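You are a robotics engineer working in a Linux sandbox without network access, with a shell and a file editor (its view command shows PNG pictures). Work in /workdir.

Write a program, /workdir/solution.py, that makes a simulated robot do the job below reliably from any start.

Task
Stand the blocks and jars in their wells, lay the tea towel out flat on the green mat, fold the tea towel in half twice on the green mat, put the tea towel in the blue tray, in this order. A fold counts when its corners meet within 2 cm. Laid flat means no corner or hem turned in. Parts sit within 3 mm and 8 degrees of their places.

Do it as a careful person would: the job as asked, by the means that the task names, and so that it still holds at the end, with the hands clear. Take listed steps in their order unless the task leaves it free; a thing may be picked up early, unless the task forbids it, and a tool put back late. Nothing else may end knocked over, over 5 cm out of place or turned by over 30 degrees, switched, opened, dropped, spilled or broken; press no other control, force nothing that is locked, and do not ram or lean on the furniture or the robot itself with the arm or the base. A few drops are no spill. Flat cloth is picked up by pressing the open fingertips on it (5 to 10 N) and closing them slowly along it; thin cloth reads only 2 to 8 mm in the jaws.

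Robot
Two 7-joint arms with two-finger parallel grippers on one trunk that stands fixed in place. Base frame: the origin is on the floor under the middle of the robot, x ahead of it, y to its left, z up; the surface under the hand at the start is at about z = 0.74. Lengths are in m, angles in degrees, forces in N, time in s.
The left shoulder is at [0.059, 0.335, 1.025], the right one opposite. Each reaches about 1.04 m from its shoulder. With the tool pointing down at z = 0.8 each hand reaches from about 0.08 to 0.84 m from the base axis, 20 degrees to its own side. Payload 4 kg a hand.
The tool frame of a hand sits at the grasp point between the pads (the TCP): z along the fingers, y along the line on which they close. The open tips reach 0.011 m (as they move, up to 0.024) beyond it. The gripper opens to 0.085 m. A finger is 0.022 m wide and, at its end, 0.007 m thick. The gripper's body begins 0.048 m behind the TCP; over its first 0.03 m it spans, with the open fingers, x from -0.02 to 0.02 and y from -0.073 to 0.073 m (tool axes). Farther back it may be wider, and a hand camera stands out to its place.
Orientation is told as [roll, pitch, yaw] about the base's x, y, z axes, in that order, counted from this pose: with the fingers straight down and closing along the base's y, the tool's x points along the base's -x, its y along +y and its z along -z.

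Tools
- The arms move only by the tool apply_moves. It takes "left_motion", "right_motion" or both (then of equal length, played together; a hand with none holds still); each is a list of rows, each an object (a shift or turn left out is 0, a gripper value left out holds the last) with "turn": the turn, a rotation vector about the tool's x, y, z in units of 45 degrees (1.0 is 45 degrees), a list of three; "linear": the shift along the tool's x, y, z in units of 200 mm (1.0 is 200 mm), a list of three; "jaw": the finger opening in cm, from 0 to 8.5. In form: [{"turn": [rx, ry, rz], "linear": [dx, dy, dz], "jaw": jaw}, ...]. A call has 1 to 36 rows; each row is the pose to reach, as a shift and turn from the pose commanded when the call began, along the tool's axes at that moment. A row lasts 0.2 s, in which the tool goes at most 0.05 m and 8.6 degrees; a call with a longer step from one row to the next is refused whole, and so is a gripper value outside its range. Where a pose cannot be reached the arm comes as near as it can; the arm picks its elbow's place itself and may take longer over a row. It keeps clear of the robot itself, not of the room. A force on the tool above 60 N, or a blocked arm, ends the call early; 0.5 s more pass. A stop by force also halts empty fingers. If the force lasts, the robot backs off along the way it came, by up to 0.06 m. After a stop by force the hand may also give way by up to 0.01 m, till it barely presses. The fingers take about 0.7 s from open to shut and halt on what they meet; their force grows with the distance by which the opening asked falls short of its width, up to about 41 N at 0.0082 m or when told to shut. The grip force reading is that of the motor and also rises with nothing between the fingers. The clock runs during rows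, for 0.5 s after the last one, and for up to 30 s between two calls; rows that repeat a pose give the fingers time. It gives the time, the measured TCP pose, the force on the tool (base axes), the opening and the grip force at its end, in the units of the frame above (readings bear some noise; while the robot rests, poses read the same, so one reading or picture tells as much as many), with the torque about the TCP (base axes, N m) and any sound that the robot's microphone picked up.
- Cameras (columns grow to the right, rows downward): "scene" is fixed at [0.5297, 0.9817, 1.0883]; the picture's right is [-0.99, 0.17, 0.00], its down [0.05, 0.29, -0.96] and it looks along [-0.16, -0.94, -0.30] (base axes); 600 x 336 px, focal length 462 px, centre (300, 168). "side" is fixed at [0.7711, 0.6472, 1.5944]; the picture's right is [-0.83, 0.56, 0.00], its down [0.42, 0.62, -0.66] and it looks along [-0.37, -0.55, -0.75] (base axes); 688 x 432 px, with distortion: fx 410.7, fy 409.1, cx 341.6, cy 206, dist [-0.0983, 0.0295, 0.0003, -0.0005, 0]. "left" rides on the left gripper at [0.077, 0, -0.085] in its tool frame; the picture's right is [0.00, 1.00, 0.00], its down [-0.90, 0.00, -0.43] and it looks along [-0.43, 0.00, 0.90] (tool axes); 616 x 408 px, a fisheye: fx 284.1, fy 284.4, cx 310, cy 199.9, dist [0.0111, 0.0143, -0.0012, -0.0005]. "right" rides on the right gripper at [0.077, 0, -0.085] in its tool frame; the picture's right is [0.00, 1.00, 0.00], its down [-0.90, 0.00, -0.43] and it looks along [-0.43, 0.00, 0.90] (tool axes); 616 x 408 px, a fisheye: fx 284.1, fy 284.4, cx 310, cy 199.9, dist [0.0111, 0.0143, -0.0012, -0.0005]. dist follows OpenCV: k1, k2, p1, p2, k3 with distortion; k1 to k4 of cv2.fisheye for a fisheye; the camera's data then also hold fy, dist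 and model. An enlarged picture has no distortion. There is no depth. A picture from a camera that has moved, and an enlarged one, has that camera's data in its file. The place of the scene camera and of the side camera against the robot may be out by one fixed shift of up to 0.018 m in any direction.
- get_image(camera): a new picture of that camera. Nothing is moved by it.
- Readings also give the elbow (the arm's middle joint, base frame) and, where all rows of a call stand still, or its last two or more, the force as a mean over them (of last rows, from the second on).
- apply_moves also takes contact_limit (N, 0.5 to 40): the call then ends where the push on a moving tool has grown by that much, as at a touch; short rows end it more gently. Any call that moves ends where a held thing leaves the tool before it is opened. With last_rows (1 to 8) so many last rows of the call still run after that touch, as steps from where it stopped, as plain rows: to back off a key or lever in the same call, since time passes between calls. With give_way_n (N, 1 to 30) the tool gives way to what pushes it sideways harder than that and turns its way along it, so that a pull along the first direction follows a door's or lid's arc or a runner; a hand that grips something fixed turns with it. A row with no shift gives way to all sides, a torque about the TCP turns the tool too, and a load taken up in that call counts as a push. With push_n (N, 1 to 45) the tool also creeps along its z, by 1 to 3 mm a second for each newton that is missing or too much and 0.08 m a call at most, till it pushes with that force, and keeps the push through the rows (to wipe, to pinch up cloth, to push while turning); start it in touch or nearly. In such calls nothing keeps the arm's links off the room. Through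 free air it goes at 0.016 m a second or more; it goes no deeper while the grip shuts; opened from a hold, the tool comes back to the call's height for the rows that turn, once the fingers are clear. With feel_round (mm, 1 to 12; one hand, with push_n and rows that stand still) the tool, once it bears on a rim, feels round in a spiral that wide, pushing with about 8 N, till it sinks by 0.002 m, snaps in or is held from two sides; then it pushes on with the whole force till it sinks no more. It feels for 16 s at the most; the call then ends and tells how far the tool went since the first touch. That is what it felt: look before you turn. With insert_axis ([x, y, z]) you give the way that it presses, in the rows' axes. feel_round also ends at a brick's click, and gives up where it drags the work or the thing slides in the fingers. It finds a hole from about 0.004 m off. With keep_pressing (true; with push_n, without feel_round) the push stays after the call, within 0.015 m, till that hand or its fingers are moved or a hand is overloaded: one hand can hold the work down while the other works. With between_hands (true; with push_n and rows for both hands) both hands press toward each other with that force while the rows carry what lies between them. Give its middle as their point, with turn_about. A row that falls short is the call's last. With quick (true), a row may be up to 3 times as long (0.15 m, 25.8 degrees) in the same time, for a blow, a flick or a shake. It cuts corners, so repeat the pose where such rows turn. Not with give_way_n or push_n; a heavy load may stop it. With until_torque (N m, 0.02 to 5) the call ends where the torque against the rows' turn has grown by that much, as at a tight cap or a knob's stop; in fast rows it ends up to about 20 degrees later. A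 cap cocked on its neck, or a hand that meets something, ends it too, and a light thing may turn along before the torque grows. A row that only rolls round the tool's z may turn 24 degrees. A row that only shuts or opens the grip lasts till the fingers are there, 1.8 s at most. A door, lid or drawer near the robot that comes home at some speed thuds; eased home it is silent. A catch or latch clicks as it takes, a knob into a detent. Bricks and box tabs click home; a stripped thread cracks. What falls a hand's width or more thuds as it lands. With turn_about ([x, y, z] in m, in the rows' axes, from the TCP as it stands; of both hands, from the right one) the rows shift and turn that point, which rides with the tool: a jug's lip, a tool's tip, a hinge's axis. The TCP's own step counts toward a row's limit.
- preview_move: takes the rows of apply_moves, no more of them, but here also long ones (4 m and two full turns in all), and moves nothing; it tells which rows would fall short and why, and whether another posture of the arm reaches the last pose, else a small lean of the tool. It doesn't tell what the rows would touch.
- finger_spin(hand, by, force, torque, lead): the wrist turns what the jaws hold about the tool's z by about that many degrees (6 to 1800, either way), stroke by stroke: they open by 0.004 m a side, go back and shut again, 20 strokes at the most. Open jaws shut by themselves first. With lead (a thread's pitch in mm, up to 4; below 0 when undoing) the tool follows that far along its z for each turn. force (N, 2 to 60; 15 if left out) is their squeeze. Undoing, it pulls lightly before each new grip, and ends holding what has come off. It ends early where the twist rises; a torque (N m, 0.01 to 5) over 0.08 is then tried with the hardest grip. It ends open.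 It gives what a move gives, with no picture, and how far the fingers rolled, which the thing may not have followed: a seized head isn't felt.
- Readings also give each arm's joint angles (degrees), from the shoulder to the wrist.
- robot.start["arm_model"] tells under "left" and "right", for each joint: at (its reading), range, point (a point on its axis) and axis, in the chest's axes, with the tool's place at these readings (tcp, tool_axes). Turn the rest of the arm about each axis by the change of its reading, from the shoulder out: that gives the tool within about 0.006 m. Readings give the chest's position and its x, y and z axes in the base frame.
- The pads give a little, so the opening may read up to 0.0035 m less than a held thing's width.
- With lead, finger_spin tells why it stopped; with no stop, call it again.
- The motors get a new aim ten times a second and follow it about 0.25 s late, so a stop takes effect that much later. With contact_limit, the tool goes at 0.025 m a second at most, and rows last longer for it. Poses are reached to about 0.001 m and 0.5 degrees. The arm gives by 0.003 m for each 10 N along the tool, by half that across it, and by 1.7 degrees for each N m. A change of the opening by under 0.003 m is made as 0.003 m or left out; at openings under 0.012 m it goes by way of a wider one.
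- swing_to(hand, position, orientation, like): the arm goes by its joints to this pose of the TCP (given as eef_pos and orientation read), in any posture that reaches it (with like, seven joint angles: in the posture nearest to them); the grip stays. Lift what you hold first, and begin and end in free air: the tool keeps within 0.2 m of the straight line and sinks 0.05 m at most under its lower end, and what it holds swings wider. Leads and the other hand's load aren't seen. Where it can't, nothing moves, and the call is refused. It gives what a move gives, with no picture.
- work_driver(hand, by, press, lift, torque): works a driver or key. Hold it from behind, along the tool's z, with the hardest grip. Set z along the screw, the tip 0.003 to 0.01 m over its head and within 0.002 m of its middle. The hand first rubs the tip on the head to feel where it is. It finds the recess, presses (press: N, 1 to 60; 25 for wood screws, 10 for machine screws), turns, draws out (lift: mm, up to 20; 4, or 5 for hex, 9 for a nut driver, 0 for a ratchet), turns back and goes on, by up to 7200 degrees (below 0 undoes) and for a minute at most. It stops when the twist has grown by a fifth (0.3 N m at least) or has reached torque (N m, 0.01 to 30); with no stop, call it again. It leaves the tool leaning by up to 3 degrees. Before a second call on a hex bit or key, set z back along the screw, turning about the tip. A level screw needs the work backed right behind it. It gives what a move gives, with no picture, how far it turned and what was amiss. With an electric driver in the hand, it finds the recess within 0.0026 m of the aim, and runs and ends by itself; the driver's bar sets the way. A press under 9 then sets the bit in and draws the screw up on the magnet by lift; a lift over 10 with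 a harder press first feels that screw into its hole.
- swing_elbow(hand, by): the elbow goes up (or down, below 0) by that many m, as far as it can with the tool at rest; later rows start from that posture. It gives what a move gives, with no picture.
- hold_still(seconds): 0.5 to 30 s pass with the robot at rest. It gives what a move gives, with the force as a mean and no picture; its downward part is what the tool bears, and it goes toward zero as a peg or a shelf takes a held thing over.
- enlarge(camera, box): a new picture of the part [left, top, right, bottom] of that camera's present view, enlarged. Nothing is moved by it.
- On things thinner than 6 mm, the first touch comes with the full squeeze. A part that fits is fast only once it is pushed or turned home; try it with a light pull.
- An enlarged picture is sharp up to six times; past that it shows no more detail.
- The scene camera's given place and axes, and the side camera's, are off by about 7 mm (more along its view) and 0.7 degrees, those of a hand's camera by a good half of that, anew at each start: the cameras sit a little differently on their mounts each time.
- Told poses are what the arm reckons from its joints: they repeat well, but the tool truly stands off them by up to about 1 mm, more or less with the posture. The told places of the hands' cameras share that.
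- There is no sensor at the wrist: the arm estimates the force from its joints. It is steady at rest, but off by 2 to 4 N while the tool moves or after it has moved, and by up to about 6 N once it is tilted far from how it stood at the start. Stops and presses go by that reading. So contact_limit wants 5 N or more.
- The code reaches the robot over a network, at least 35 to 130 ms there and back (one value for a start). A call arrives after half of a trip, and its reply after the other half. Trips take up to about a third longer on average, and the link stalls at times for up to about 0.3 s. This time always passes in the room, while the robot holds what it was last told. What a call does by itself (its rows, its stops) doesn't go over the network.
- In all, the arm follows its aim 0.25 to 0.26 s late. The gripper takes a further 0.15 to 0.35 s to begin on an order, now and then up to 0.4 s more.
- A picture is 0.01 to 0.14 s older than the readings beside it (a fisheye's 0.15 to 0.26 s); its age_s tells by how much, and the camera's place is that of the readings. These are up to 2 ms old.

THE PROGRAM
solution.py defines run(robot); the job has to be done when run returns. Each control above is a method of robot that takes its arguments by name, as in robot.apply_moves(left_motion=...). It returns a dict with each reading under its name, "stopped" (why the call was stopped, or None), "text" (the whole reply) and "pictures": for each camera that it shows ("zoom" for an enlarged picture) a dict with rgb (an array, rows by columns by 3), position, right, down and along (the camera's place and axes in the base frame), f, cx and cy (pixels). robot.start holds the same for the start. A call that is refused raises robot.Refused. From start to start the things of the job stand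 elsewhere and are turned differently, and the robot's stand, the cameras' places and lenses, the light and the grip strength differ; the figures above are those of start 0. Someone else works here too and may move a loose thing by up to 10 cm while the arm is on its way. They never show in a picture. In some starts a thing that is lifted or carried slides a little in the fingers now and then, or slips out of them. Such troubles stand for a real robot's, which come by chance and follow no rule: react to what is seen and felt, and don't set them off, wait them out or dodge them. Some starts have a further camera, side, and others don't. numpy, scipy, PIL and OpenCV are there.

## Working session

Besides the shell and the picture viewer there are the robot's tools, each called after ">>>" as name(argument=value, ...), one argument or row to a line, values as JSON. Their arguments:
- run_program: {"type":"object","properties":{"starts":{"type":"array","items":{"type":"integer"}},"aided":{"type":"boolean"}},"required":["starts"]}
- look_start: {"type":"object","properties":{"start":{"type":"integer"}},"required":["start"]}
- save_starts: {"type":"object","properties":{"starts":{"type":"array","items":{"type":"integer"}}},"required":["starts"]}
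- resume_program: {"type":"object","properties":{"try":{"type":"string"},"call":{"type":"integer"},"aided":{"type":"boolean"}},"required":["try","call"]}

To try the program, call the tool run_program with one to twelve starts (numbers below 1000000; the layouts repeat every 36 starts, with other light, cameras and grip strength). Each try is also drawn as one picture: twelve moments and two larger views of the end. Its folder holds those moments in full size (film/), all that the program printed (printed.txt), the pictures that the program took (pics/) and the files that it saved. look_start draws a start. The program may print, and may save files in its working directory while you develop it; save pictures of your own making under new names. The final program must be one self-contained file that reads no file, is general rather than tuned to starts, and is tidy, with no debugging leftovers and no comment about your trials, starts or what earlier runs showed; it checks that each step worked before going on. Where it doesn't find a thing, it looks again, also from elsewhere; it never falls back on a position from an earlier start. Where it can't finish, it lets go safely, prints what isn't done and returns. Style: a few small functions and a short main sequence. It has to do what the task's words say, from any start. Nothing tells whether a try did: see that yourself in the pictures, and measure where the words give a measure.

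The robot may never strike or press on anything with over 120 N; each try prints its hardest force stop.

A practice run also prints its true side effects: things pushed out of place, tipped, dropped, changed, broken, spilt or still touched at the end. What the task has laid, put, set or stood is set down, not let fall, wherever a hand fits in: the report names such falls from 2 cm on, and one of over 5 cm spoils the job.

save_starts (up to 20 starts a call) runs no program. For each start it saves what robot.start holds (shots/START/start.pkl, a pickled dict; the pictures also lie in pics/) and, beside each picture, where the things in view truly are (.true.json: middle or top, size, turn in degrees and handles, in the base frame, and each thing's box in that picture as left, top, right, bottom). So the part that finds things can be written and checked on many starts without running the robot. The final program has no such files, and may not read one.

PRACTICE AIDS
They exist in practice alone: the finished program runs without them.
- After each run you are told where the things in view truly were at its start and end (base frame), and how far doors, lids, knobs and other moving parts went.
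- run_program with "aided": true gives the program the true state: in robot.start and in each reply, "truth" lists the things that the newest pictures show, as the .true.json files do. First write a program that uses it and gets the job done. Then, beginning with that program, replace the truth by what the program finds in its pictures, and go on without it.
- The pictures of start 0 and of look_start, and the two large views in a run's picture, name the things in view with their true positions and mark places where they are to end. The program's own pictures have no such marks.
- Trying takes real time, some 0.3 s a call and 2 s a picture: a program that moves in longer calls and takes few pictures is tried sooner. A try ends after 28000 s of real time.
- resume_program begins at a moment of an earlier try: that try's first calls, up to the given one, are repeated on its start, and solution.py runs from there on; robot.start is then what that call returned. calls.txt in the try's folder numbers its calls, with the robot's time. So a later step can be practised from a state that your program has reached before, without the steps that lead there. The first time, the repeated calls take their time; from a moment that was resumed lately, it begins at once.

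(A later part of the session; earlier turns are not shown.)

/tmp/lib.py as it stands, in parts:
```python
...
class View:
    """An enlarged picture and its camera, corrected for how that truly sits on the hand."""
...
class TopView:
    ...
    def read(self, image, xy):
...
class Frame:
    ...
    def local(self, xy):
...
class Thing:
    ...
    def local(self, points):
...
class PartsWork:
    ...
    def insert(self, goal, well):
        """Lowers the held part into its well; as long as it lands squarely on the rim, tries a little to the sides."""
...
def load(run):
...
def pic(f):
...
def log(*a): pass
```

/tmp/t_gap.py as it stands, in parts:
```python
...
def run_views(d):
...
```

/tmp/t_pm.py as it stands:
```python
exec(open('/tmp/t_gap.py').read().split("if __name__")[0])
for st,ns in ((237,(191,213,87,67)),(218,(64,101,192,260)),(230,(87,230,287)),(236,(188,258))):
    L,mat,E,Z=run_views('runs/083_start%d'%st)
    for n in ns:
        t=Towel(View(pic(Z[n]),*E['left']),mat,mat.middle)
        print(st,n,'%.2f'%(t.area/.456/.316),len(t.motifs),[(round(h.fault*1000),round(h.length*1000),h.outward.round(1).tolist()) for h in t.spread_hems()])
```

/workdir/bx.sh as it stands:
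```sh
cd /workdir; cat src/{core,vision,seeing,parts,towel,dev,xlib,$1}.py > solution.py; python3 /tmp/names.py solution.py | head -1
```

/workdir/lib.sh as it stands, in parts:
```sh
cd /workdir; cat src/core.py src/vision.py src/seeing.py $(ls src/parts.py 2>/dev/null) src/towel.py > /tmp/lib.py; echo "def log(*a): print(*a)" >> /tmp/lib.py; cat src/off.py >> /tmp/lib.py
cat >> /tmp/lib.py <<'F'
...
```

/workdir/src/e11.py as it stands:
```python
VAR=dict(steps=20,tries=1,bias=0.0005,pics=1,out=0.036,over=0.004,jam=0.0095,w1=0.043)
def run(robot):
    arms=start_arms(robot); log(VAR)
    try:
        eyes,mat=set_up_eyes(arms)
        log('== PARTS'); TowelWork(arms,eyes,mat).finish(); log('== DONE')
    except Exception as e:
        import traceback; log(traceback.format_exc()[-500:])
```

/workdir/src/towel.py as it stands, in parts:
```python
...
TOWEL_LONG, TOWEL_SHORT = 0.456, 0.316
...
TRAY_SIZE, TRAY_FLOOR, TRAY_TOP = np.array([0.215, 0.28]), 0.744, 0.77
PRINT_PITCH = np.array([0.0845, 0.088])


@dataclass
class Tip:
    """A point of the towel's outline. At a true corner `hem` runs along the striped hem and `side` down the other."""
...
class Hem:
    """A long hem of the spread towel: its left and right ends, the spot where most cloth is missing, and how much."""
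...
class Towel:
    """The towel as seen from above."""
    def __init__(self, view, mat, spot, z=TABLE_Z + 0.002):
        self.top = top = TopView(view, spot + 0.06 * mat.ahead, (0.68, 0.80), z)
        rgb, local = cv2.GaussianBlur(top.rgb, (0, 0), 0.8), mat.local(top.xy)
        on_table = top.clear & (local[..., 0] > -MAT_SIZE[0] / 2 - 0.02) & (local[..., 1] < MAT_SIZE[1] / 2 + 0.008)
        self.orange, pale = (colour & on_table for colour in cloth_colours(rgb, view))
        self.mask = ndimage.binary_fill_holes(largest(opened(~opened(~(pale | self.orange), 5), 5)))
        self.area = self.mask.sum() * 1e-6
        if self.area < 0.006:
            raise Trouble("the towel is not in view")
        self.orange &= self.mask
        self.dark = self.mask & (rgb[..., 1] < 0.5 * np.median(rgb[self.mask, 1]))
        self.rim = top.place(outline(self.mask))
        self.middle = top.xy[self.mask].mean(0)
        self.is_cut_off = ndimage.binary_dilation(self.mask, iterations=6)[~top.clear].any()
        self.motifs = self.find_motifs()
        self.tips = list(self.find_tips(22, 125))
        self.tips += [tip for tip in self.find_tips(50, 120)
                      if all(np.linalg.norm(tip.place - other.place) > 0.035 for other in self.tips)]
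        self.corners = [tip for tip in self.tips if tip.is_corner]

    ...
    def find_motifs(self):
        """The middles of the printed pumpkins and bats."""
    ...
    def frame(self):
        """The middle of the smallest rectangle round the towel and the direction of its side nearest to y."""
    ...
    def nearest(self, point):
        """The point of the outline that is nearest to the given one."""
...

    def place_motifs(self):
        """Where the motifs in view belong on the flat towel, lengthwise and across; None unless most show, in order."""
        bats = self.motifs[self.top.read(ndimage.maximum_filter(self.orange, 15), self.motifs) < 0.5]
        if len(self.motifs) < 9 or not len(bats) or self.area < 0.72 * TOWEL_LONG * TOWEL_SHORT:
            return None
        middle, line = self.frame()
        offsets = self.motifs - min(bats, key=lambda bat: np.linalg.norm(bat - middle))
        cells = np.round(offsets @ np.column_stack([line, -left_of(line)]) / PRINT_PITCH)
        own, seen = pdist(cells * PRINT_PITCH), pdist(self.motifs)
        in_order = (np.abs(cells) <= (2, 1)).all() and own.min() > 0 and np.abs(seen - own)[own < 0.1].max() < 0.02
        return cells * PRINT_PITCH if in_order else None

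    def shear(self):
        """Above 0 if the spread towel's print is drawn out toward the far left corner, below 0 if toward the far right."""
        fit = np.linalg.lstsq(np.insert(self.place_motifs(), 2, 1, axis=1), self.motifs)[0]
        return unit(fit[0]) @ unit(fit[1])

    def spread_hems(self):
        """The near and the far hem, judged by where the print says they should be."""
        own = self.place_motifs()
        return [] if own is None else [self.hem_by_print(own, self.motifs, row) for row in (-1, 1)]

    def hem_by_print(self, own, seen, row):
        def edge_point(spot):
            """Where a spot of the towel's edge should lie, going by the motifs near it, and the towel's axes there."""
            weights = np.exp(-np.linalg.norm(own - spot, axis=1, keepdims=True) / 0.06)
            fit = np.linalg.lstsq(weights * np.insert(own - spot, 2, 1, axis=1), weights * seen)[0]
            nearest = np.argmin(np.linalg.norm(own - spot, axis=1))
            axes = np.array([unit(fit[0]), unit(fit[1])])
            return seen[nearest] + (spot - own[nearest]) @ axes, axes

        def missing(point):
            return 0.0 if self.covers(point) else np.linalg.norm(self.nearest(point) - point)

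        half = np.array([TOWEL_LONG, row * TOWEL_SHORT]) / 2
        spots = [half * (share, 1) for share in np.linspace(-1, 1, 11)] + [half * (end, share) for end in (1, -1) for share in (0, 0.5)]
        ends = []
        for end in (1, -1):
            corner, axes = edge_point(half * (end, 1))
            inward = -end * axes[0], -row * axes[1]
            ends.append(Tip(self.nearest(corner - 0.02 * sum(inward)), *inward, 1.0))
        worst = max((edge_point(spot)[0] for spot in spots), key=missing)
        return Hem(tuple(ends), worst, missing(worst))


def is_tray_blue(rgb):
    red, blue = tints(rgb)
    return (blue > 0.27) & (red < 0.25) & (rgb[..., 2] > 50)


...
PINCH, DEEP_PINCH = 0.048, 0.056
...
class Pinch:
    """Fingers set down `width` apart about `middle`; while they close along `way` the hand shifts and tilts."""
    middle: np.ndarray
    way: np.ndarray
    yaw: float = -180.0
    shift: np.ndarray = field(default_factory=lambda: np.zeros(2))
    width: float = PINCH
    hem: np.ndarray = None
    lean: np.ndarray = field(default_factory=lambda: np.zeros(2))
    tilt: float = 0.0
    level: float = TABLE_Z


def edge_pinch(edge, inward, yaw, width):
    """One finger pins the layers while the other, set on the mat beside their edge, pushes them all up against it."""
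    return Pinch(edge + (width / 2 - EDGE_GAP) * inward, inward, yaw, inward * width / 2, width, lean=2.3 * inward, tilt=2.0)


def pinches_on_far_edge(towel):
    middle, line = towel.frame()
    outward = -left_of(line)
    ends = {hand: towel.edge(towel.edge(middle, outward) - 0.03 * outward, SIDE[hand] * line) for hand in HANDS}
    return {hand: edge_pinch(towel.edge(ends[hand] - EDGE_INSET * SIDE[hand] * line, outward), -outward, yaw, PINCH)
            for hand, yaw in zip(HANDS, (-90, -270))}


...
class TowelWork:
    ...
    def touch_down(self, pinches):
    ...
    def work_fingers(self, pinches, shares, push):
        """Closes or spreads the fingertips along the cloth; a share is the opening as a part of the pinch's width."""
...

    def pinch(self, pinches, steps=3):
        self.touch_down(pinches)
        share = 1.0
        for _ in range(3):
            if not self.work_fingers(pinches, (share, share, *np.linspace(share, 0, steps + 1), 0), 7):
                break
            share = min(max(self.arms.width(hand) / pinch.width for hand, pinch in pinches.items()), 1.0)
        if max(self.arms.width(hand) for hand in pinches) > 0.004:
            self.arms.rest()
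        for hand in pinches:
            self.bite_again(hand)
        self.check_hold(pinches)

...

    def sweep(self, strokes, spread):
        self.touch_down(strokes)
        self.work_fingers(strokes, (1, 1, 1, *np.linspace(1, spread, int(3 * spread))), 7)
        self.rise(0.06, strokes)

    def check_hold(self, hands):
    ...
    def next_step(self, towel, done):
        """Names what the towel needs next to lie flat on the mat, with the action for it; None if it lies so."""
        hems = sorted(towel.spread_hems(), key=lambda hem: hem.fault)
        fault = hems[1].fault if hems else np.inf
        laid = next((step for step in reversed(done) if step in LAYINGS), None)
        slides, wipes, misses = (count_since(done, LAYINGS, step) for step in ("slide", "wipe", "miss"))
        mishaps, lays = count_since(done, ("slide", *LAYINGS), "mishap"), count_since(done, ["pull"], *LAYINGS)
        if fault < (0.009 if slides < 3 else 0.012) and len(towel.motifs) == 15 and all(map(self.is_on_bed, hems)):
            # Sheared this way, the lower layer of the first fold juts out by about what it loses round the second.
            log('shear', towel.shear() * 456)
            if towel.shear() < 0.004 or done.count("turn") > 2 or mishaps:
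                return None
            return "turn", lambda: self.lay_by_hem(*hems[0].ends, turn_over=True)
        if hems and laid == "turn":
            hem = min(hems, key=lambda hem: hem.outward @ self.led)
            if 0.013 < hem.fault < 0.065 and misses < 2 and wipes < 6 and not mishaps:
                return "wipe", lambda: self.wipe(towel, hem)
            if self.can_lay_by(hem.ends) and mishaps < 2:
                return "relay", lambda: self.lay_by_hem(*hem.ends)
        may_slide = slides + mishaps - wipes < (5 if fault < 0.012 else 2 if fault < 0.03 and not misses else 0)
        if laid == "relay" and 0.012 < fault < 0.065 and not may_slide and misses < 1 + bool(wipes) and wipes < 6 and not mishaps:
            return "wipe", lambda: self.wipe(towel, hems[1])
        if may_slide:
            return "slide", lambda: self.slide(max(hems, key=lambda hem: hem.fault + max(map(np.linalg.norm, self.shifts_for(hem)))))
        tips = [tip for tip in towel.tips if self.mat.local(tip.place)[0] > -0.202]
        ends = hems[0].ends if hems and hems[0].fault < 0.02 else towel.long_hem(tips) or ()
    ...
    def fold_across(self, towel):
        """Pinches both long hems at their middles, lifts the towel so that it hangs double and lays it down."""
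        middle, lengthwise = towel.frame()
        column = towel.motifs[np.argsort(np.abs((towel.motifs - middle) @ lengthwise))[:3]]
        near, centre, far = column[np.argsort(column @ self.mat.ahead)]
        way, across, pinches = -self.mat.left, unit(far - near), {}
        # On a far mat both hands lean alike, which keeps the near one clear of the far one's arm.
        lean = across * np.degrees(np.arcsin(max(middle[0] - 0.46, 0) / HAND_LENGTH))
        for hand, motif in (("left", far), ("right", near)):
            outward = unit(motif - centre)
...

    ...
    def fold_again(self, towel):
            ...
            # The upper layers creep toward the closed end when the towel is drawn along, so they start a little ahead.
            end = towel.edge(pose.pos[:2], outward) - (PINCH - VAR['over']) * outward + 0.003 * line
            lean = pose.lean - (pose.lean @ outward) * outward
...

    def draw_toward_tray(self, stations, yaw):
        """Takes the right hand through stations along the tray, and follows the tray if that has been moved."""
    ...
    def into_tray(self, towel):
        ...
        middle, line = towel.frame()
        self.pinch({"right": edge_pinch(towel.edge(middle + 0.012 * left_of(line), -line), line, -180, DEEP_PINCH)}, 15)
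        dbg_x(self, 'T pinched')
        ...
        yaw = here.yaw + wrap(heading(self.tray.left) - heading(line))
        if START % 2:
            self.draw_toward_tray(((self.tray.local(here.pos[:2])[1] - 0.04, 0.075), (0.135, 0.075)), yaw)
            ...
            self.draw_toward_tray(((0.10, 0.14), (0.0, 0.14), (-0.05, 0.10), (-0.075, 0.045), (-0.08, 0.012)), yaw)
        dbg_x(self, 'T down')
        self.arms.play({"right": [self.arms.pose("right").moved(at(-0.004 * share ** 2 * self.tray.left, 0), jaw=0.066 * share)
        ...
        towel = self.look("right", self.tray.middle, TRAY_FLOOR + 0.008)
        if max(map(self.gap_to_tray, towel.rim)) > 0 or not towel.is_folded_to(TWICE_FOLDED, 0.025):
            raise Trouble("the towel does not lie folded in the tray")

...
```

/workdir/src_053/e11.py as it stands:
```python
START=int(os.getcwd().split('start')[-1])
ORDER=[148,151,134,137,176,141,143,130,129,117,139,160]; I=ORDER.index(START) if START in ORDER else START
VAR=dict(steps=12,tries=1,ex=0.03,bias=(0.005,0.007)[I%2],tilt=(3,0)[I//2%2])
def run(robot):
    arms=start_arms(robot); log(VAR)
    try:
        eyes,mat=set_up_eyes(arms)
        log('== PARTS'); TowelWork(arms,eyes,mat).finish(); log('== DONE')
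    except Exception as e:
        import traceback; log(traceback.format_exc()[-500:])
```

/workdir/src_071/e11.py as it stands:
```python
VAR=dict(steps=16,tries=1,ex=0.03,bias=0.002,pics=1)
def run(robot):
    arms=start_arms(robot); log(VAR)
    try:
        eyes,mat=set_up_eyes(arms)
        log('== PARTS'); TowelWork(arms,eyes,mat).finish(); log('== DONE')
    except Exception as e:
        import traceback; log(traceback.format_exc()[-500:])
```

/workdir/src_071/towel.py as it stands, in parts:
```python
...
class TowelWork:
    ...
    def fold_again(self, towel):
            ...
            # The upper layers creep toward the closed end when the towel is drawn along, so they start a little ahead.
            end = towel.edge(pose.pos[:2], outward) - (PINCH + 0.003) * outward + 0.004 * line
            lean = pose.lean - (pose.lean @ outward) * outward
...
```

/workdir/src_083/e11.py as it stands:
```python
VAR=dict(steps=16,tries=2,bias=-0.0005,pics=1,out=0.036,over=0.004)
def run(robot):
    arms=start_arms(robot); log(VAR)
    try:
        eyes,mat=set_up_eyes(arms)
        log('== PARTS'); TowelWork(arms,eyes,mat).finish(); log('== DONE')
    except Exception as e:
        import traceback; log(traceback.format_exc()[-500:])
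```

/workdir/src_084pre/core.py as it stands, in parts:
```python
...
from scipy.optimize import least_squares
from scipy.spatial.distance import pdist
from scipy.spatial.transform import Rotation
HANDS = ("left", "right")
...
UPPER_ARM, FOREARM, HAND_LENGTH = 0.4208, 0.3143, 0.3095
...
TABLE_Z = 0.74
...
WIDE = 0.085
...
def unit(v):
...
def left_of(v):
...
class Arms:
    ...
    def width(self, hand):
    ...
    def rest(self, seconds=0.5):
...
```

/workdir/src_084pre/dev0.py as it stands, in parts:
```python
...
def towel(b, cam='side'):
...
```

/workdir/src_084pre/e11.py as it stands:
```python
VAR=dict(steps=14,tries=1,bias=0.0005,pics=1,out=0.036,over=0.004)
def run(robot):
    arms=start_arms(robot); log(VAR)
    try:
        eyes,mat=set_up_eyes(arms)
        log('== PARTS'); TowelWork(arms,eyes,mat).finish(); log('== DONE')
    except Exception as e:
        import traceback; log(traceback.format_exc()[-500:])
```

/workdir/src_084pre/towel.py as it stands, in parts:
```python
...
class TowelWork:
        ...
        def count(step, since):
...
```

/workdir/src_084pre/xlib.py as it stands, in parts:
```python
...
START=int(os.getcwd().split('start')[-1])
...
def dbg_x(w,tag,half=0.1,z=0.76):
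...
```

```bash
cd /workdir && for d in runs/073_* runs/083_* runs/084_*; do if grep -q 'REL T' $d/log.txt; then echo "$d $(grep -m1 '^TRAY' $d/log.txt | cut -c1-40) mat $(grep -m1 '^CAL' $d/log.txt | sed 's/.*\] \[//' | cut -d, -f4-5)"; grep -E '^REL (checked|T )' $d/log.txt | grep -B1 -A4 'REL T pinched' | head -5 | sed -e 's/^REL /   /' | cut -c1-130; fi; done
```

```text
runs/073_start168 TRAY [0.3892, -0.3767] -4.7636 0.2129 0. mat  0.4538, 0.0193
   checked [[12 -3 16] [-5 3 12] [-6 1 4] [-1 -2 0]] at [318, 94] spread 22 w 84.7 53.2
   T pinched [[13 -2 16] [-5 3 11] [-7 1 4] [-1 -2 0]] at [318, 93] spread 24 w 84.7 8.7
   T off [[8 -3 18] [-6 -1 13] [-6 -2 8] [5 7 4]] at [334, -262] spread 17 w 84.7 70.5
runs/073_start183 TRAY [0.3407, -0.33] 2.3859 0.2131 0.278 mat  0.4023, 0.0702
   checked [[72 -22 5] [-26 12 6] [-28 8 1] [-18 2 0]] at [288, 94] spread 104 w 85.3 53.1
   T pinched [[72 -22 5] [-26 12 6] [-28 8 1] [-18 2 0]] at [288, 94] spread 104 w 85.3 3.6
   T off [[72 -7 9] [-28 2 9] [-28 0 6] [-16 4 4]] at [296, -226] spread 101 w 85.3 70.3
runs/073_start196 TRAY [0.4355, -0.2777] -4.3087 0.2126 0. mat  0.5024, 0.1704
   checked [[6 -1 11] [-7 5 5] [-4 2 2] [5 -5 0]] at [334, 132] spread 16 w 85.2 54.0
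   T pinched [[6 -1 11] [-6 5 5] [-4 2 3] [4 -5 0]] at [332, 133] spread 16 w 85.2 3.2
   T off [[5 -4 14] [-6 4 9] [-5 0 6] [6 0 4]] at [369, -166] spread 14 w 85.2 70.1
runs/073_start201 TRAY [0.5344, -0.2025] 0.0 0.214 0.279 mat  0.6034, 0.1691
   checked [[0 4 22] [-8 9 19] [-8 3 1] [16 -16 0]] at [441, 187] spread 40 w 84.8 53.6
   T pinched [[1 6 24] [-7 12 22] [-9 2 1] [14 -18 0]] at [440, 194] spread 43 w 84.8 8.5
   T off [[4 -1 16] [-5 1 11] [-5 -2 5] [7 3 4]] at [466, -80] spread 14 w 84.8 70.7
runs/073_start206 TRAY [0.4836, -0.2282] 3.9116 0.2131 0.2 mat  0.5529, 0.1704
   checked [[1 2 0] [3 5 1] [-8 -8 15] [4 0 16]] at [389, 173] spread 22 w 85.3 53.7
   T pinched [[1 2 0] [3 6 1] [-8 -8 15] [4 0 16]] at [393, 182] spread 22 w 85.3 10.0
   T off [[4 8 4] [4 6 6] [-6 -2 17] [0 -12 12]] at [408, -114] spread 22 w 85.3 70.5
runs/073_start210 TRAY [0.3858, -0.3043] -2.4195 0.2149 0. mat  0.4526, 0.0706
   checked [[-7 -1 2] [-3 -2 0] [15 -3 21] [-5 5 6]] at [318, 99] spread 29 w 85.1 53.7
   T pinched [[-8 -1 2] [-2 -2 0] [14 -3 21] [-4 5 5]] at [320, 103] spread 29 w 85.1 12.1
   T off [[4 11 36] [32 9 55] [-18 -19 20] [-20 0 11]] at [336, -179] spread 69 w 85.1 70.0
runs/083_start224 TRAY [0.4967, -0.3634] -2.4367 0.2119 0. mat  0.5537, 0.0704
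   checked [[4 2 10] [-2 4 10] [-5 -2 2] [2 -3 0]] at [369, 93] spread 13 w 85.2 52.8
   T pinched [[3 0 11] [-1 5 10] [-5 -2 2] [2 -2 0]] at [368, 102] spread 13 w 85.2 10.4
   T off [[-2 -12 14] [-2 4 14] [-4 2 6] [8 6 4]] at [432, -250] spread 24 w 85.2 66.4
runs/083_start229 TRAY [0.4342, -0.291] 2.7264 0.2125 0.27 mat  0.5026, 0.1212
   checked [[5 1 12] [-2 3 12] [0 -2 3] [-3 -3 0]] at [332, 107] spread 15 w 85.3 53.6
   T pinched [[5 2 12] [-2 4 12] [0 -2 3] [-4 -3 0]] at [332, 105] spread 16 w 85.3 8.1
   T off [[4 2 16] [-4 0 15] [0 -4 7] [0 1 4]] at [366, -194] spread 13 w 85.3 66.1
runs/083_start242 TRAY [0.4842, -0.2273] 3.7782 0.2148 0.2 mat  0.5535, 0.1697
   checked [[2 -6 13] [-2 3 16] [-2 1 1] [2 1 0]] at [392, 175] spread 17 w 85.1 53.1
   T pinched [[2 -6 13] [-2 3 16] [-2 1 1] [3 1 0]] at [395, 176] spread 17 w 85.1 6.1
   T off [[-4 -11 17] [-6 -5 18] [-4 -6 4] [15 22 5]] at [437, -123] spread 40 w 85.1 65.6
runs/083_start245 TRAY [0.4767, -0.3329] 0.4658 0.2122 0.2 mat  0.5528, 0.1209
   checked [[7 -2 6] [-8 1 3] [-4 2 1] [4 -1 0]] at [395, 96] spread 16 w 85.2 53.6
   T pinched [[7 -2 6] [-8 1 3] [-4 2 1] [4 -1 0]] at [395, 96] spread 16 w 85.2 6.8
   T off [[6 0 10] [-7 -1 7] [-4 0 5] [4 0 4]] at [414, -235] spread 13 w 85.2 66.4
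runs/083_start247 TRAY [0.4315, -0.4083] 3.3665 0.212 0.27 mat  0.5032, 0.0193
   checked [[4 1 14] [-2 4 14] [-2 -2 3] [0 -4 1]] at [322, 96] spread 16 w 85.1 53.6
   T pinched [[4 2 14] [-2 4 14] [-2 -2 3] [0 -4 1]] at [322, 100] spread 16 w 85.1 8.3
   T off [[3 -2 16] [-3 2 16] [-2 -2 8] [2 2 7]] at [360, -314] spread 10 w 85.1 65.9
runs/084_start248 TRAY [0.4353, -0.2255] 2.7263 0.2142 0.2 mat  0.5019, 0.1207
   checked [[120 -52 3] [-44 14 4] [-44 21 3] [-34 16 0]] at [368, 157] spread 180 w 85.1 53.9
   T pinched [[120 -50 2] [-44 14 4] [-44 20 3] [-34 15 0]] at [368, 158] spread 178 w 85.1 7.3
   T rim [[111 -20 13] [-40 5 4] [-40 9 3] [-30 6 0]] at [386, -3] spread 154 w 85.1 7.3
   T down [[6 1 16] [-6 -1 9] [-6 0 7] [5 1 5]] at [364, -138] spread 15 w 85.1 7.3
   T off [[6 1 16] [-6 -2 9] [-6 -1 7] [5 1 5]] at [365, -133] spread 15 w 85.1 66.1
runs/084_start249 TRAY [0.4206, -0.3895] -0.5729 0.213 0.2 mat  0.5035, 0.0197
   checked [[6 3 12] [-6 2 3] [-4 1 2] [2 -5 0]] at [328, 98] spread 15 w 85.2 53.2
   T pinched [[6 3 13] [-5 2 3] [-4 1 2] [3 -5 0]] at [328, 95] spread 16 w 85.2 4.4
   T rim [[6 3 12] [-5 2 3] [-3 1 1] [3 -5 0]] at [352, -110] spread 15 w 85.2 4.4
   T down [[6 2 14] [-5 -2 7] [-4 0 5] [4 0 4]] at [353, -292] spread 14 w 85.2 4.4
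   T off [[6 2 14] [-5 -2 7] [-4 0 5] [4 0 4]] at [353, -292] spread 14 w 85.2 65.6
runs/084_start251 TRAY [0.3342, -0.2883] -2.1476 0.2127 0. mat  0.4022, 0.0703
   checked [[0 -1 5] [-6 3 2] [0 0 1] [7 -3 0]] at [266, 112] spread 14 w 85.1 53.6
   T pinched [[0 0 5] [-6 3 2] [0 0 1] [6 -3 0]] at [270, 120] spread 14 w 85.1 9.1
   T rim [[0 0 5] [-6 3 2] [0 0 1] [6 -3 0]] at [278, 10] spread 14 w 85.1 8.0
   T down [[3 3 10] [-6 1 5] [-3 -2 5] [5 -1 4]] at [287, -169] spread 11 w 85.1 8.0
   T off [[3 2 9] [-6 1 5] [-3 -3 4] [5 -1 4]] at [287, -169] spread 11 w 85.1 65.5
runs/084_start252 TRAY [0.4345, -0.3317] 2.1369 0.2128 0.2 mat  0.5021, 0.0697
   checked [[6 1 11] [-3 3 1] [-4 0 2] [0 -3 0]] at [334, 96] spread 14 w 84.9 52.9
   T pinched [[6 -1 11] [-3 3 2] [-4 0 2] [0 -3 0]] at [336, 104] spread 13 w 84.9 4.4
   T rim [[5 -2 8] [-2 4 1] [-3 1 2] [1 -2 0]] at [357, -87] spread 12 w 84.9 3.7
   T down [[4 -7 15] [-2 3 6] [-4 0 5] [2 4 4]] at [359, -237] spread 16 w 84.9 3.7
   T off [[4 -6 15] [-2 2 6] [-4 0 5] [2 4 4]] at [359, -236] spread 16 w 84.9 66.5
runs/084_start253 TRAY [0.3287, -0.2212] -3.5362 0.2145 0. mat  0.4029, 0.1202
   checked [[4 -2 10] [-2 4 8] [-4 -2 1] [2 0 0]] at [258, 180] spread 12 w 85.0 53.4
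   T pinched [[4 -2 10] [-2 3 8] [-4 -1 1] [2 -1 0]] at [258, 190] spread 12 w 85.0 9.4
   T rim [[3 -7 10] [-3 3 7] [-3 2 1] [2 2 0]] at [266, 64] spread 14 w 85.0 8.6
   T down [[-10 -20 14] [-10 -2 11] [-8 0 6] [26 22 30]] at [270, -121] spread 58 w 85.0 8.6
   T off [[-10 -20 14] [-10 -2 10] [-7 0 5] [26 22 30]] at [271, -120] spread 57 w 85.0 66.3
runs/084_start254 TRAY [0.4849, -0.3596] -3.9182 0.2155 0. mat  0.5524, 0.0203
   checked [[2 6 11] [-8 10 16] [-8 0 0] [14 -16 2]] at [382, 92] spread 37 w 85.3 52.8
   T pinched [[2 7 11] [-8 9 16] [-8 0 0] [14 -17 2]] at [380, 92] spread 37 w 85.3 3.6
   T rim [[0 2 10] [-9 10 12] [-7 2 0] [15 -14 2]] at [437, -112] spread 35 w 85.3 3.6
   T down [[-6 -2 16] [-7 9 14] [-4 5 4] [17 -12 6]] at [430, -262] spread 33 w 85.3 3.6
   T off [[-6 -2 16] [-6 10 14] [-4 4 4] [16 -12 6]] at [430, -260] spread 33 w 85.3 65.9
runs/084_start255 TRAY [0.3406, -0.3296] 2.5004 0.2122 0.2 mat  0.4036, 0.0695
   checked [[6 3 8] [-4 4 4] [-3 -3 2] [2 -4 0]] at [272, 99] spread 12 w 84.7 53.2
   T pinched [[6 2 8] [-4 4 4] [-4 -2 2] [1 -4 0]] at [272, 98] spread 13 w 84.7 8.4
   T rim [[6 3 8] [-4 3 4] [-4 -3 2] [1 -4 0]] at [262, -51] spread 13 w 84.7 8.4
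   T down [[6 3 12] [-5 0 8] [-3 -2 6] [2 0 4]] at [270, -235] spread 12 w 84.7 8.4
   T off [[6 3 12] [-5 0 8] [-3 -2 6] [2 0 4]] at [270, -235] spread 12 w 84.7 65.9
runs/084_start258 TRAY [0.4356, -0.3429] 0.0 0.212 0.275 mat  0.5047, 0.1207
   checked [[8 0 11] [-3 3 9] [-3 1 3] [-2 -4 1]] at [339, 98] spread 15 w 85.1 54.0
   T pinched [[8 0 10] [-2 3 9] [-4 0 3] [-2 -4 1]] at [338, 96] spread 15 w 85.1 8.1
   T rim [[5 -3 10] [-3 1 8] [-2 3 4] [-1 -1 1]] at [354, -89] spread 11 w 85.1 8.1
   T down [[0 -14 14] [-6 -7 12] [0 10 12] [4 10 5]] at [352, -251] spread 26 w 85.1 8.1
   T off [[0 -13 14] [-6 -7 12] [0 10 12] [4 10 5]] at [352, -251] spread 25 w 85.1 67.0
runs/084_start259 TRAY [0.4359, -0.3057] 0.0 0.211 0.276 mat  0.5027, 0.1214
   checked [[4 2 10] [-5 2 13] [-3 0 7] [4 -5 2]] at [327, 95] spread 16 w 85.0 53.4
   T pinched [[4 2 10] [-5 2 13] [-3 0 7] [3 -5 2]] at [327, 95] spread 15 w 85.0 9.0
   T rim [[4 2 10] [-5 1 13] [-2 0 9] [4 -4 2]] at [356, -30] spread 15 w 85.0 9.0
   T down [[4 2 14] [-5 0 18] [-3 -1 13] [5 0 6]] at [370, -208] spread 16 w 85.0 9.0
   T off [[4 2 14] [-5 0 18] [-3 -1 13] [5 0 6]] at [370, -208] spread 16 w 85.0 66.3
```

```bash
cd /workdir && rm -rf src_085pre && cp -r src src_085pre && python3 - <<'E'
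import re
p='src/towel.py'; s=open(p).read()
def rep(a,b,n=1):
    global s
    assert s.count(a)>=1,a
    s=s.replace(a,b) if n==0 else s.replace(a,b,n)
rep("PRINT_PITCH = np.array([0.0845, 0.088])\n","PRINT_PITCH = np.array([0.0845, 0.088])\nPRINT = np.array(list(product(range(-2, 3), range(-1, 2)))) * PRINT_PITCH\n")
a=s.index("    def place_motifs(self):"); b=s.index("        def edge_point(spot):")
s=s[:a]+'''    def place_motifs(self):
        """Where the motifs belong on the flat towel and where they are seen; none unless most show, in order."""
        bats = self.motifs[self.top.read(ndimage.maximum_filter(self.orange, 15), self.motifs) < 0.5]
        if len(self.motifs) < 9 or not len(bats) or self.area < 0.72 * TOWEL_LONG * TOWEL_SHORT:
            return PRINT[:0], PRINT[:0]
        middle, line = self.frame()
        offsets = self.motifs - min(bats, key=lambda bat: np.linalg.norm(bat - middle))
        distances = cdist(PRINT, offsets @ np.column_stack([line, -left_of(line)]), "chebyshev")
        found = distances.min(1) < 0.038
        own, seen = PRINT[found], self.motifs[distances.argmin(1)[found]]
        in_order = len(own) >= max(9, len(self.motifs) - 1) and np.abs(pdist(seen) - pdist(own))[pdist(own) < 0.1].max() < 0.02
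        return (own, seen) if in_order else (PRINT[:0], PRINT[:0])

    def shear(self):
        """Above 0 if the spread towel's print is drawn out toward the far left corner, below 0 if toward the far right."""
        fit = np.linalg.lstsq(np.insert(self.own, 2, 1, axis=1), self.seen)[0]
        return unit(fit[0]) @ unit(fit[1])

    def spread_hems(self):
        """The near and the far hem, judged by where the print says they should be."""
        return [self.hem_by_print(self.own, self.seen, row) for row in (-1, 1) if len(self.own)]

    def hem_by_print(self, own, seen, row):
'''+s[b:]
rep("        self.motifs = self.find_motifs()\n","        self.motifs = self.find_motifs()\n        self.own, self.seen = self.place_motifs()\n")
a=s.index("        ends = []\n        for end in (1, -1):"); b=s.index("def is_tray_blue")
s=s[:a]+'''        ends, faults = [], [(missing(point), point) for point, _ in map(edge_point, spots)]
        for end in (1, -1):
            corner, axes = edge_point(half * (end, 1))
            inward = -end * axes[0], -row * axes[1]
            ends.append(Tip(self.nearest(corner - 0.02 * sum(inward)), *inward, 1.0))
            if all(np.linalg.norm(tip.place - corner) > 0.02 for tip in self.corners):
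                faults.append((missing(corner) + 0.006, corner))
        fault, worst = max(faults, key=lambda entry: entry[0])
        return Hem(tuple(ends), worst, fault)


'''+s[b:]
rep("and len(towel.motifs) == 15 and","and len(towel.seen) == len(PRINT) and")
rep("may_slide = slides + mishaps - wipes <","may_slide = hems and slides + mishaps - wipes <")
rep("""        column = towel.motifs[np.argsort(np.abs((towel.motifs - middle) @ lengthwise))[:3]]
        near, centre, far = column[np.argsort(column @ self.mat.ahead)]
""","""        near, centre, far = towel.seen[towel.own[:, 0] == 0]
""")
rep("        middle, lengthwise = towel.frame()\n","")
rep("max(middle[0] - 0.46, 0) / HAND_LENGTH","max(centre[0] - 0.46, 0) / HAND_LENGTH")
rep("    level: float = TABLE_Z\n","    level: float = TABLE_Z\n    thickest: float = WIDE\n")
rep("def edge_pinch(edge, inward, yaw, width):","def edge_pinch(edge, inward, yaw, width, thickest):")
rep("width, lean=2.3 * inward, tilt=2.0)","width, lean=2.3 * inward, tilt=2.0,\n                 thickest=thickest)")
rep("-outward, yaw, PINCH)\n            for hand, yaw in zip(HANDS, (-90, -270))}","-outward, yaw, PINCH, most)\n            for hand, yaw, most in zip(HANDS, (-90, -270), (0.0072, 0.0093))}")
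rep("line, -180, DEEP_PINCH)}, 15)","line, -180, DEEP_PINCH, 0.0092)}, 15)")
a=s.index("    def pinch(self, pinches, steps=3):"); b=s.index("    def sweep(self")
s=s[:a]+'''    def shut(self, pinches, share, steps):
        for _ in range(3):
            if not self.work_fingers(pinches, (share, share, *np.linspace(share, 0, steps + 1), 0), 7):
                break
            share = min(max(self.arms.width(hand) / pinch.width for hand, pinch in pinches.items()), 1.0)
        if max(self.arms.width(hand) for hand in pinches) > 0.004:
            self.arms.rest()

    def pinch(self, pinches, steps=3):
        """A layer that lies crosswise in the jaws leaves the others loose; it drops back when the jaws open."""
        self.touch_down(pinches)
        self.shut(pinches, 1.0, steps)
        for _ in range(2):
            jammed = {hand: pinch for hand, pinch in pinches.items() if self.arms.width(hand) > pinch.thickest}
            if jammed:
                was = [round(self.arms.width(hand) * 1000, 1) for hand in jammed]
                dbg_x(self, 'jam', 0.06)
                self.work_fingers(jammed, (0, 0.3, 0.5, 0.7, 0.88, 0.88), 7)
                dbg_x(self, 'eased', 0.06)
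                self.shut(jammed, 0.88, steps)
                log('chew', list(jammed), was, [round(self.arms.width(hand) * 1000, 1) for hand in jammed])
        self.check_hold(pinches)

'''+s[b:]
a=s.index("        if START % 2:"); b=s.index("        dbg_x(self, 'T down')")
s=s[:a]+'''        self.draw_toward_tray(((self.tray.local(here.pos[:2])[1] - 0.04, 0.075), (0.135, 0.085)), yaw)
        dbg_x(self, 'T rim')
        self.draw_toward_tray(((0.09, 0.08), (0.04, 0.05), (0, 0.025), (-0.08, 0.012)), yaw)
'''+s[b:]
rep("outward + 0.003 * line","outward + 0.004 * line")
rep("if max(map(self.gap_to_tray, towel.rim)) > 0 or","if max(map(self.gap_to_tray, towel.rim)) > 0.006 or")
open(p,'w').write(s)
p='src/core.py'; s=open(p).read(); rep("import pdist","import cdist, pdist"); open(p,'w').write(s)
E
bash lib.sh; python3 /tmp/t_pm.py; cat > /tmp/t_fl.py <<'E'
exec(open('/tmp/t_gap.py').read().split("if __name__")[0])
import re
for d in sorted(glob.glob('runs/084_*')):
    L,mat,E,Z=run_views(d); T=open(d+'/log.txt').read()
    if '== FLAT' not in T: continue
    n=int(re.findall(r'SEE (\d+)',T.split('== FLAT')[0])[-1])
    t=Towel(View(pic(Z[n]),*E['left']),mat,mat.middle)
    print(d[-3:],n,len(t.motifs),len(t.seen),len(t.corners),[(round(h.fault*1000),round(h.length*1000)) for h in t.spread_hems()],t.seen[t.own[:,0]==0][:,0].round(2))
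E
python3 /tmp/t_fl.py; sed -n 1,12p /tmp/t_gap.py
```

```text
237 191 0.86 10 [(50, 443, [-1.0, 0.0]), (22, 449, [1.0, -0.0])]
237 213 0.84 10 [(63, 456, [-1.0, -0.1]), (21, 442, [1.0, 0.1])]
237 87 0.94 14 [(30, 421, [-1.0, -0.1]), (31, 441, [1.0, 0.1])]
237 67 0.58 10 []
218 64 0.61 10 []
218 101 0.67 11 []
218 192 0.85 10 [(50, 449, [-1.0, -0.0]), (13, 448, [1.0, 0.0])]
218 260 0.86 11 [(3, 452, [-1.0, 0.0]), (60, 432, [1.0, -0.0])]
230 87 0.78 13 [(54, 404, [-1.0, -0.2]), (111, 432, [1.0, 0.3])]
230 230 0.75 10 [(90, 401, [-1.0, -0.1]), (30, 424, [1.0, 0.1])]
230 287 0.93 15 [(34, 420, [-1.0, 0.0]), (31, 422, [1.0, 0.0])]
236 188 0.88 13 [(8, 456, [-1.0, -0.1]), (63, 443, [1.0, 0.1])]
236 258 0.54 9 []
248 107 15 15 4 [(1, 453), (8, 453)] [0.42 0.5  0.6 ]
249 108 15 15 4 [(2, 456), (7, 452)] [0.42 0.5  0.6 ]
251 108 15 15 4 [(2, 457), (7, 451)] [0.33 0.41 0.51]
252 189 15 15 4 [(2, 456), (8, 450)] [0.42 0.5  0.6 ]
253 115 15 15 4 [(4, 453), (8, 456)] [0.32 0.41 0.5 ]
254 171 15 15 3 [(14, 449), (8, 453)] [0.46 0.55 0.64]
255 110 15 15 4 [(5, 454), (8, 451)] [0.32 0.4  0.5 ]
257 134 15 15 4 [(5, 451), (6, 455)] [0.37 0.45 0.55]
258 127 15 15 4 [(2, 456), (8, 452)] [0.43 0.51 0.6 ]
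259 95 15 15 4 [(1, 458), (6, 450)] [0.42 0.5  0.6 ]
exec(open('/tmp/lib.py').read())
import re,os
VAR=dict(ex=0.03)
def run_views(d):
    L=open(d+'/log.txt').read(); cals=re.findall(r'CAL (\[.*?\]) (\[.*?\])',L); b=eval(cals[0][1]); mat=Frame(np.array(b[3:5]),b[5])
    Z=sorted(glob.glob(d+'/pics/*zoom.png'))
    calls=[l for l in open(d+'/calls.txt') if 'enlarge' in l]
    E={}
    for h,(a,b),z in zip(HANDS,cals,(Z[0],Z[8])):
        v=View(pic(z)); E[h]=(np.r_[np.radians(eval(a)),eval(b)[:3]],MAT_COLOUR/np.median(v.rgb[green_patch(v)],0))
    ns=[int(x) for x in re.findall(r'^# (\d+) enlarge',L,re.M)]
    return L,mat,E,dict(zip(ns,Z))
```

```bash
cd /workdir && python3 - <<'E'
import glob,re,collections
D=collections.defaultdict(list)
for d in sorted(glob.glob('runs/0[5-8]*_*')):
    try: T=open(d+'/log.txt').read()
    except: continue
    st=int(d.split('start')[1]); m=re.search(r'^TRAY \[(.*?), (.*?)\]',T,re.M); c=re.search(r'^CAL \[.*?\] (\[.*?\])',T,re.M)
    if m and c: b=eval(c.group(1)); D[st%36].append((round(b[3],2),round(b[4],2),round(float(m.group(1)),2),round(float(m.group(2)),2),st))
for k in range(36): print(k,D[k][0][:4] if D[k] else '',sorted({x[4] for x in D[k]}))
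E
```

```text
0 (0.5, 0.07, 0.43, -0.33) [252]
1 (0.4, 0.12, 0.33, -0.22) [145, 253]
2 (0.55, 0.02, 0.48, -0.36) [146, 218, 254]
3 (0.4, 0.07, 0.34, -0.33) [183, 255]
4 (0.4, 0.02, 0.34, -0.34) [148, 184, 256]
5 (0.45, 0.07, 0.38, -0.33) [257]
6 (0.5, 0.12, 0.44, -0.34) [258]
7 (0.5, 0.12, 0.44, -0.31) [259]
8 (0.55, 0.07, 0.5, -0.36) [224]
9  []
10 (0.55, 0.07, 0.49, -0.35) [226]
11  []
12  []
13 (0.5, 0.12, 0.43, -0.29) [157, 229]
14 (0.5, 0.02, 0.43, -0.38) [194, 230]
15 (0.55, 0.02, 0.48, -0.38) [231]
16 (0.5, 0.17, 0.44, -0.28) [196]
17 (0.4, 0.12, 0.35, -0.23) [161]
18 (0.5, 0.07, 0.44, -0.36) [162]
19  []
20 (0.55, 0.17, 0.48, -0.27) [236]
21 (0.6, 0.17, 0.54, -0.2) [165, 201, 237]
22 (0.6, 0.02, 0.53, -0.43) [202, 238]
23  []
24 (0.45, 0.02, 0.39, -0.38) [168]
25  []
26 (0.55, 0.17, 0.48, -0.23) [206, 242]
27 (0.45, 0.12, 0.39, -0.28) [171]
28  []
29 (0.55, 0.12, 0.48, -0.33) [173, 245]
30 (0.45, 0.07, 0.39, -0.3) [210]
31 (0.5, 0.02, 0.43, -0.41) [175, 247]
32 (0.5, 0.12, 0.44, -0.23) [248]
33 (0.5, 0.02, 0.42, -0.39) [249]
34 (0.5, 0.12, 0.44, -0.26) [250]
35 (0.4, 0.07, 0.34, -0.29) [179, 251]
```

```bash
cd /workdir && ls shots | wc -l; python3 - <<'E'
import glob,json,numpy as np,os
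out={}
for d in glob.glob('shots/*'):
    st=int(os.path.basename(d)); T={}
    for f in glob.glob(d+'/**/*.true.json',recursive=True):
        J=json.load(open(f)); J=J if isinstance(J,list) else J.get('things',J)
        for t in J: T[t['name']+str(np.round(t.get('centre',[0,0])[:2],2))]=t
    mat=[t for t in T.values() if 'mat' in t['name']][0]; m=np.array(mat['centre'][:2])
    on=[(t['name'][:6],np.round(np.array(t['centre'][:2])-m,2).tolist()) for t in T.values() if ('ink' in t['name'] or t['name'].endswith('block')) and (np.abs(np.array(t['centre'][:2])-m)<(0.21,0.295)).all()]
    out[st%36]=(m.round(2).tolist(),on)
for k in sorted(out): print(k,*out[k])
E
```

```text
52Traceback (most recent call last):
  File "<stdin>", line 8, in <module>
KeyError: 'centre'
```

```bash
cd /workdir && f=$(ls shots/3/*/*.true.json shots/3/*.true.json 2>/dev/null| head -1); echo $f; python3 -c "
import json,sys
J=json.load(open('$f')); print(type(J)); 
for t in (J if isinstance(J,list) else J['things']): print({k:v for k,v in t.items() if k in ('name','centre','top','middle')})"; grep -l '"green\|mat' shots/3/pics/*.true.json | head
```

```text
shots/3/pics/000_left.true.json
<class 'dict'>
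{'name': 'round printing block', 'centre': [0.373, 0.353, 0.769]}
{'name': 'square printing block', 'centre': [0.318, 0.538, 0.769]}
{'name': 'oblong printing block', 'centre': [0.373, 0.445, 0.769]}
{'name': 'three-sided printing block', 'centre': [0.282, 0.391, 0.769]}
{'name': 'six-sided printing block', 'centre': [0.386, 0.538, 0.769]}
{'name': 'ink jar', 'centre': [0.318, 0.445, 0.77]}
{'name': 'ink jar', 'centre': [0.265, 0.445, 0.77]}
{'name': 'tea towel', 'centre': [0.449, 0.057, 0.759]}
{'name': 'green mat', 'top': [0.403, 0.07, 0.74]}
{'name': 'linen tray', 'top': [0.343, -0.331, 0.744]}
{'name': 'printing set board', 'centre': [0.413, 0.445, 0.748]}
{'name': 'printing block holder', 'centre': [0.498, 0.445, 0.758]}
{'name': 'blue tray', 'centre': [0.343, -0.331, 0.755]}
shots/3/pics/000_left.true.json
shots/3/pics/000_right.true.json
shots/3/pics/000_scene.true.json
shots/3/pics/000_side.true.json
```

```bash
cd /workdir && python3 - <<'E'
import glob,json,numpy as np,os
out={}
for d in glob.glob('shots/*'):
    st=int(os.path.basename(d)); T={}
    for f in glob.glob(d+'/**/*.true.json',recursive=True):
        for t in json.load(open(f))['things']: T[t['name']+str(np.round(t.get('centre',[0,0])[:2],2))]=t
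    m=np.array([t for t in T.values() if t['name']=='green mat'][0]['top'][:2]); tr=[t for t in T.values() if t['name']=='blue tray']
    on=[np.round(np.array(t['centre'][:2])-m,2).tolist() for t in T.values() if ('ink' in t['name'] or t['name'].endswith('block')) and (np.abs(np.array(t['centre'][:2])-m)<(0.21,0.295)).all()]
    out[st%36]=(m.round(2).tolist(),tr and round(tr[0]['centre'][1],2),on)
for k in sorted(out): print(k,*out[k])
E
```

```text
0 [0.5, 0.07] [] [[-0.03, 0.29]]
1 [0.4, 0.12] -0.22 []
2 [0.55, 0.02] -0.36 [[-0.03, 0.28]]
3 [0.4, 0.07] -0.33 [[-0.03, 0.28]]
4 [0.4, 0.02] -0.34 [[-0.06, 0.25]]
5 [0.45, 0.07] -0.33 [[-0.06, 0.29], [-0.16, 0.23]]
6 [0.5, 0.12] [] [[-0.07, 0.25]]
7 [0.5, 0.12] -0.31 [[-0.14, 0.26]]
8 [0.55, 0.07] [] [[-0.15, 0.28]]
9 [0.4, 0.12] -0.23 []
10 [0.55, 0.07] [] []
11 [0.5, 0.12] [] []
12 [0.45, 0.12] -0.32 []
13 [0.5, 0.12] [] []
14 [0.5, 0.02] [] [[-0.08, 0.29], [-0.15, 0.29]]
15 [0.55, 0.02] -0.39 [[-0.05, 0.26]]
16 [0.5, 0.17] -0.28 [[-0.16, 0.29], [-0.08, 0.24]]
17 [0.4, 0.12] -0.23 []
18 [0.5, 0.07] [] []
19 [0.5, 0.07] -0.31 []
20 [0.55, 0.17] [] [[-0.07, 0.29], [-0.16, 0.29]]
21 [0.6, 0.17] -0.2 [[-0.14, 0.27]]
22 [0.6, 0.02] [] []
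23 [0.4, 0.12] [] []
24 [0.45, 0.02] [] []
25 [0.5, 0.07] -0.31 [[-0.16, 0.28], [-0.04, 0.28]]
26 [0.55, 0.17] -0.23 [[-0.03, 0.28], [-0.17, 0.28], [-0.1, 0.29]]
27 [0.45, 0.12] [] []
28 [0.45, 0.17] -0.28 []
29 [0.55, 0.12] [] [[-0.13, 0.28]]
30 [0.45, 0.07] -0.31 []
31 [0.5, 0.02] [] [[-0.02, 0.26], [-0.16, 0.27]]
32 [0.5, 0.12] -0.23 []
33 [0.5, 0.02] [] [[-0.02, 0.27], [-0.13, 0.29]]
34 [0.5, 0.12] -0.26 [[-0.04, 0.29]]
35 [0.4, 0.07] -0.29 []
```

```bash
cd /workdir && sed -i 's/steps=20/steps=11/' src/e11.py && bash bx.sh e11 && python3 -m py_compile solution.py
```

```text
undefined {}
```

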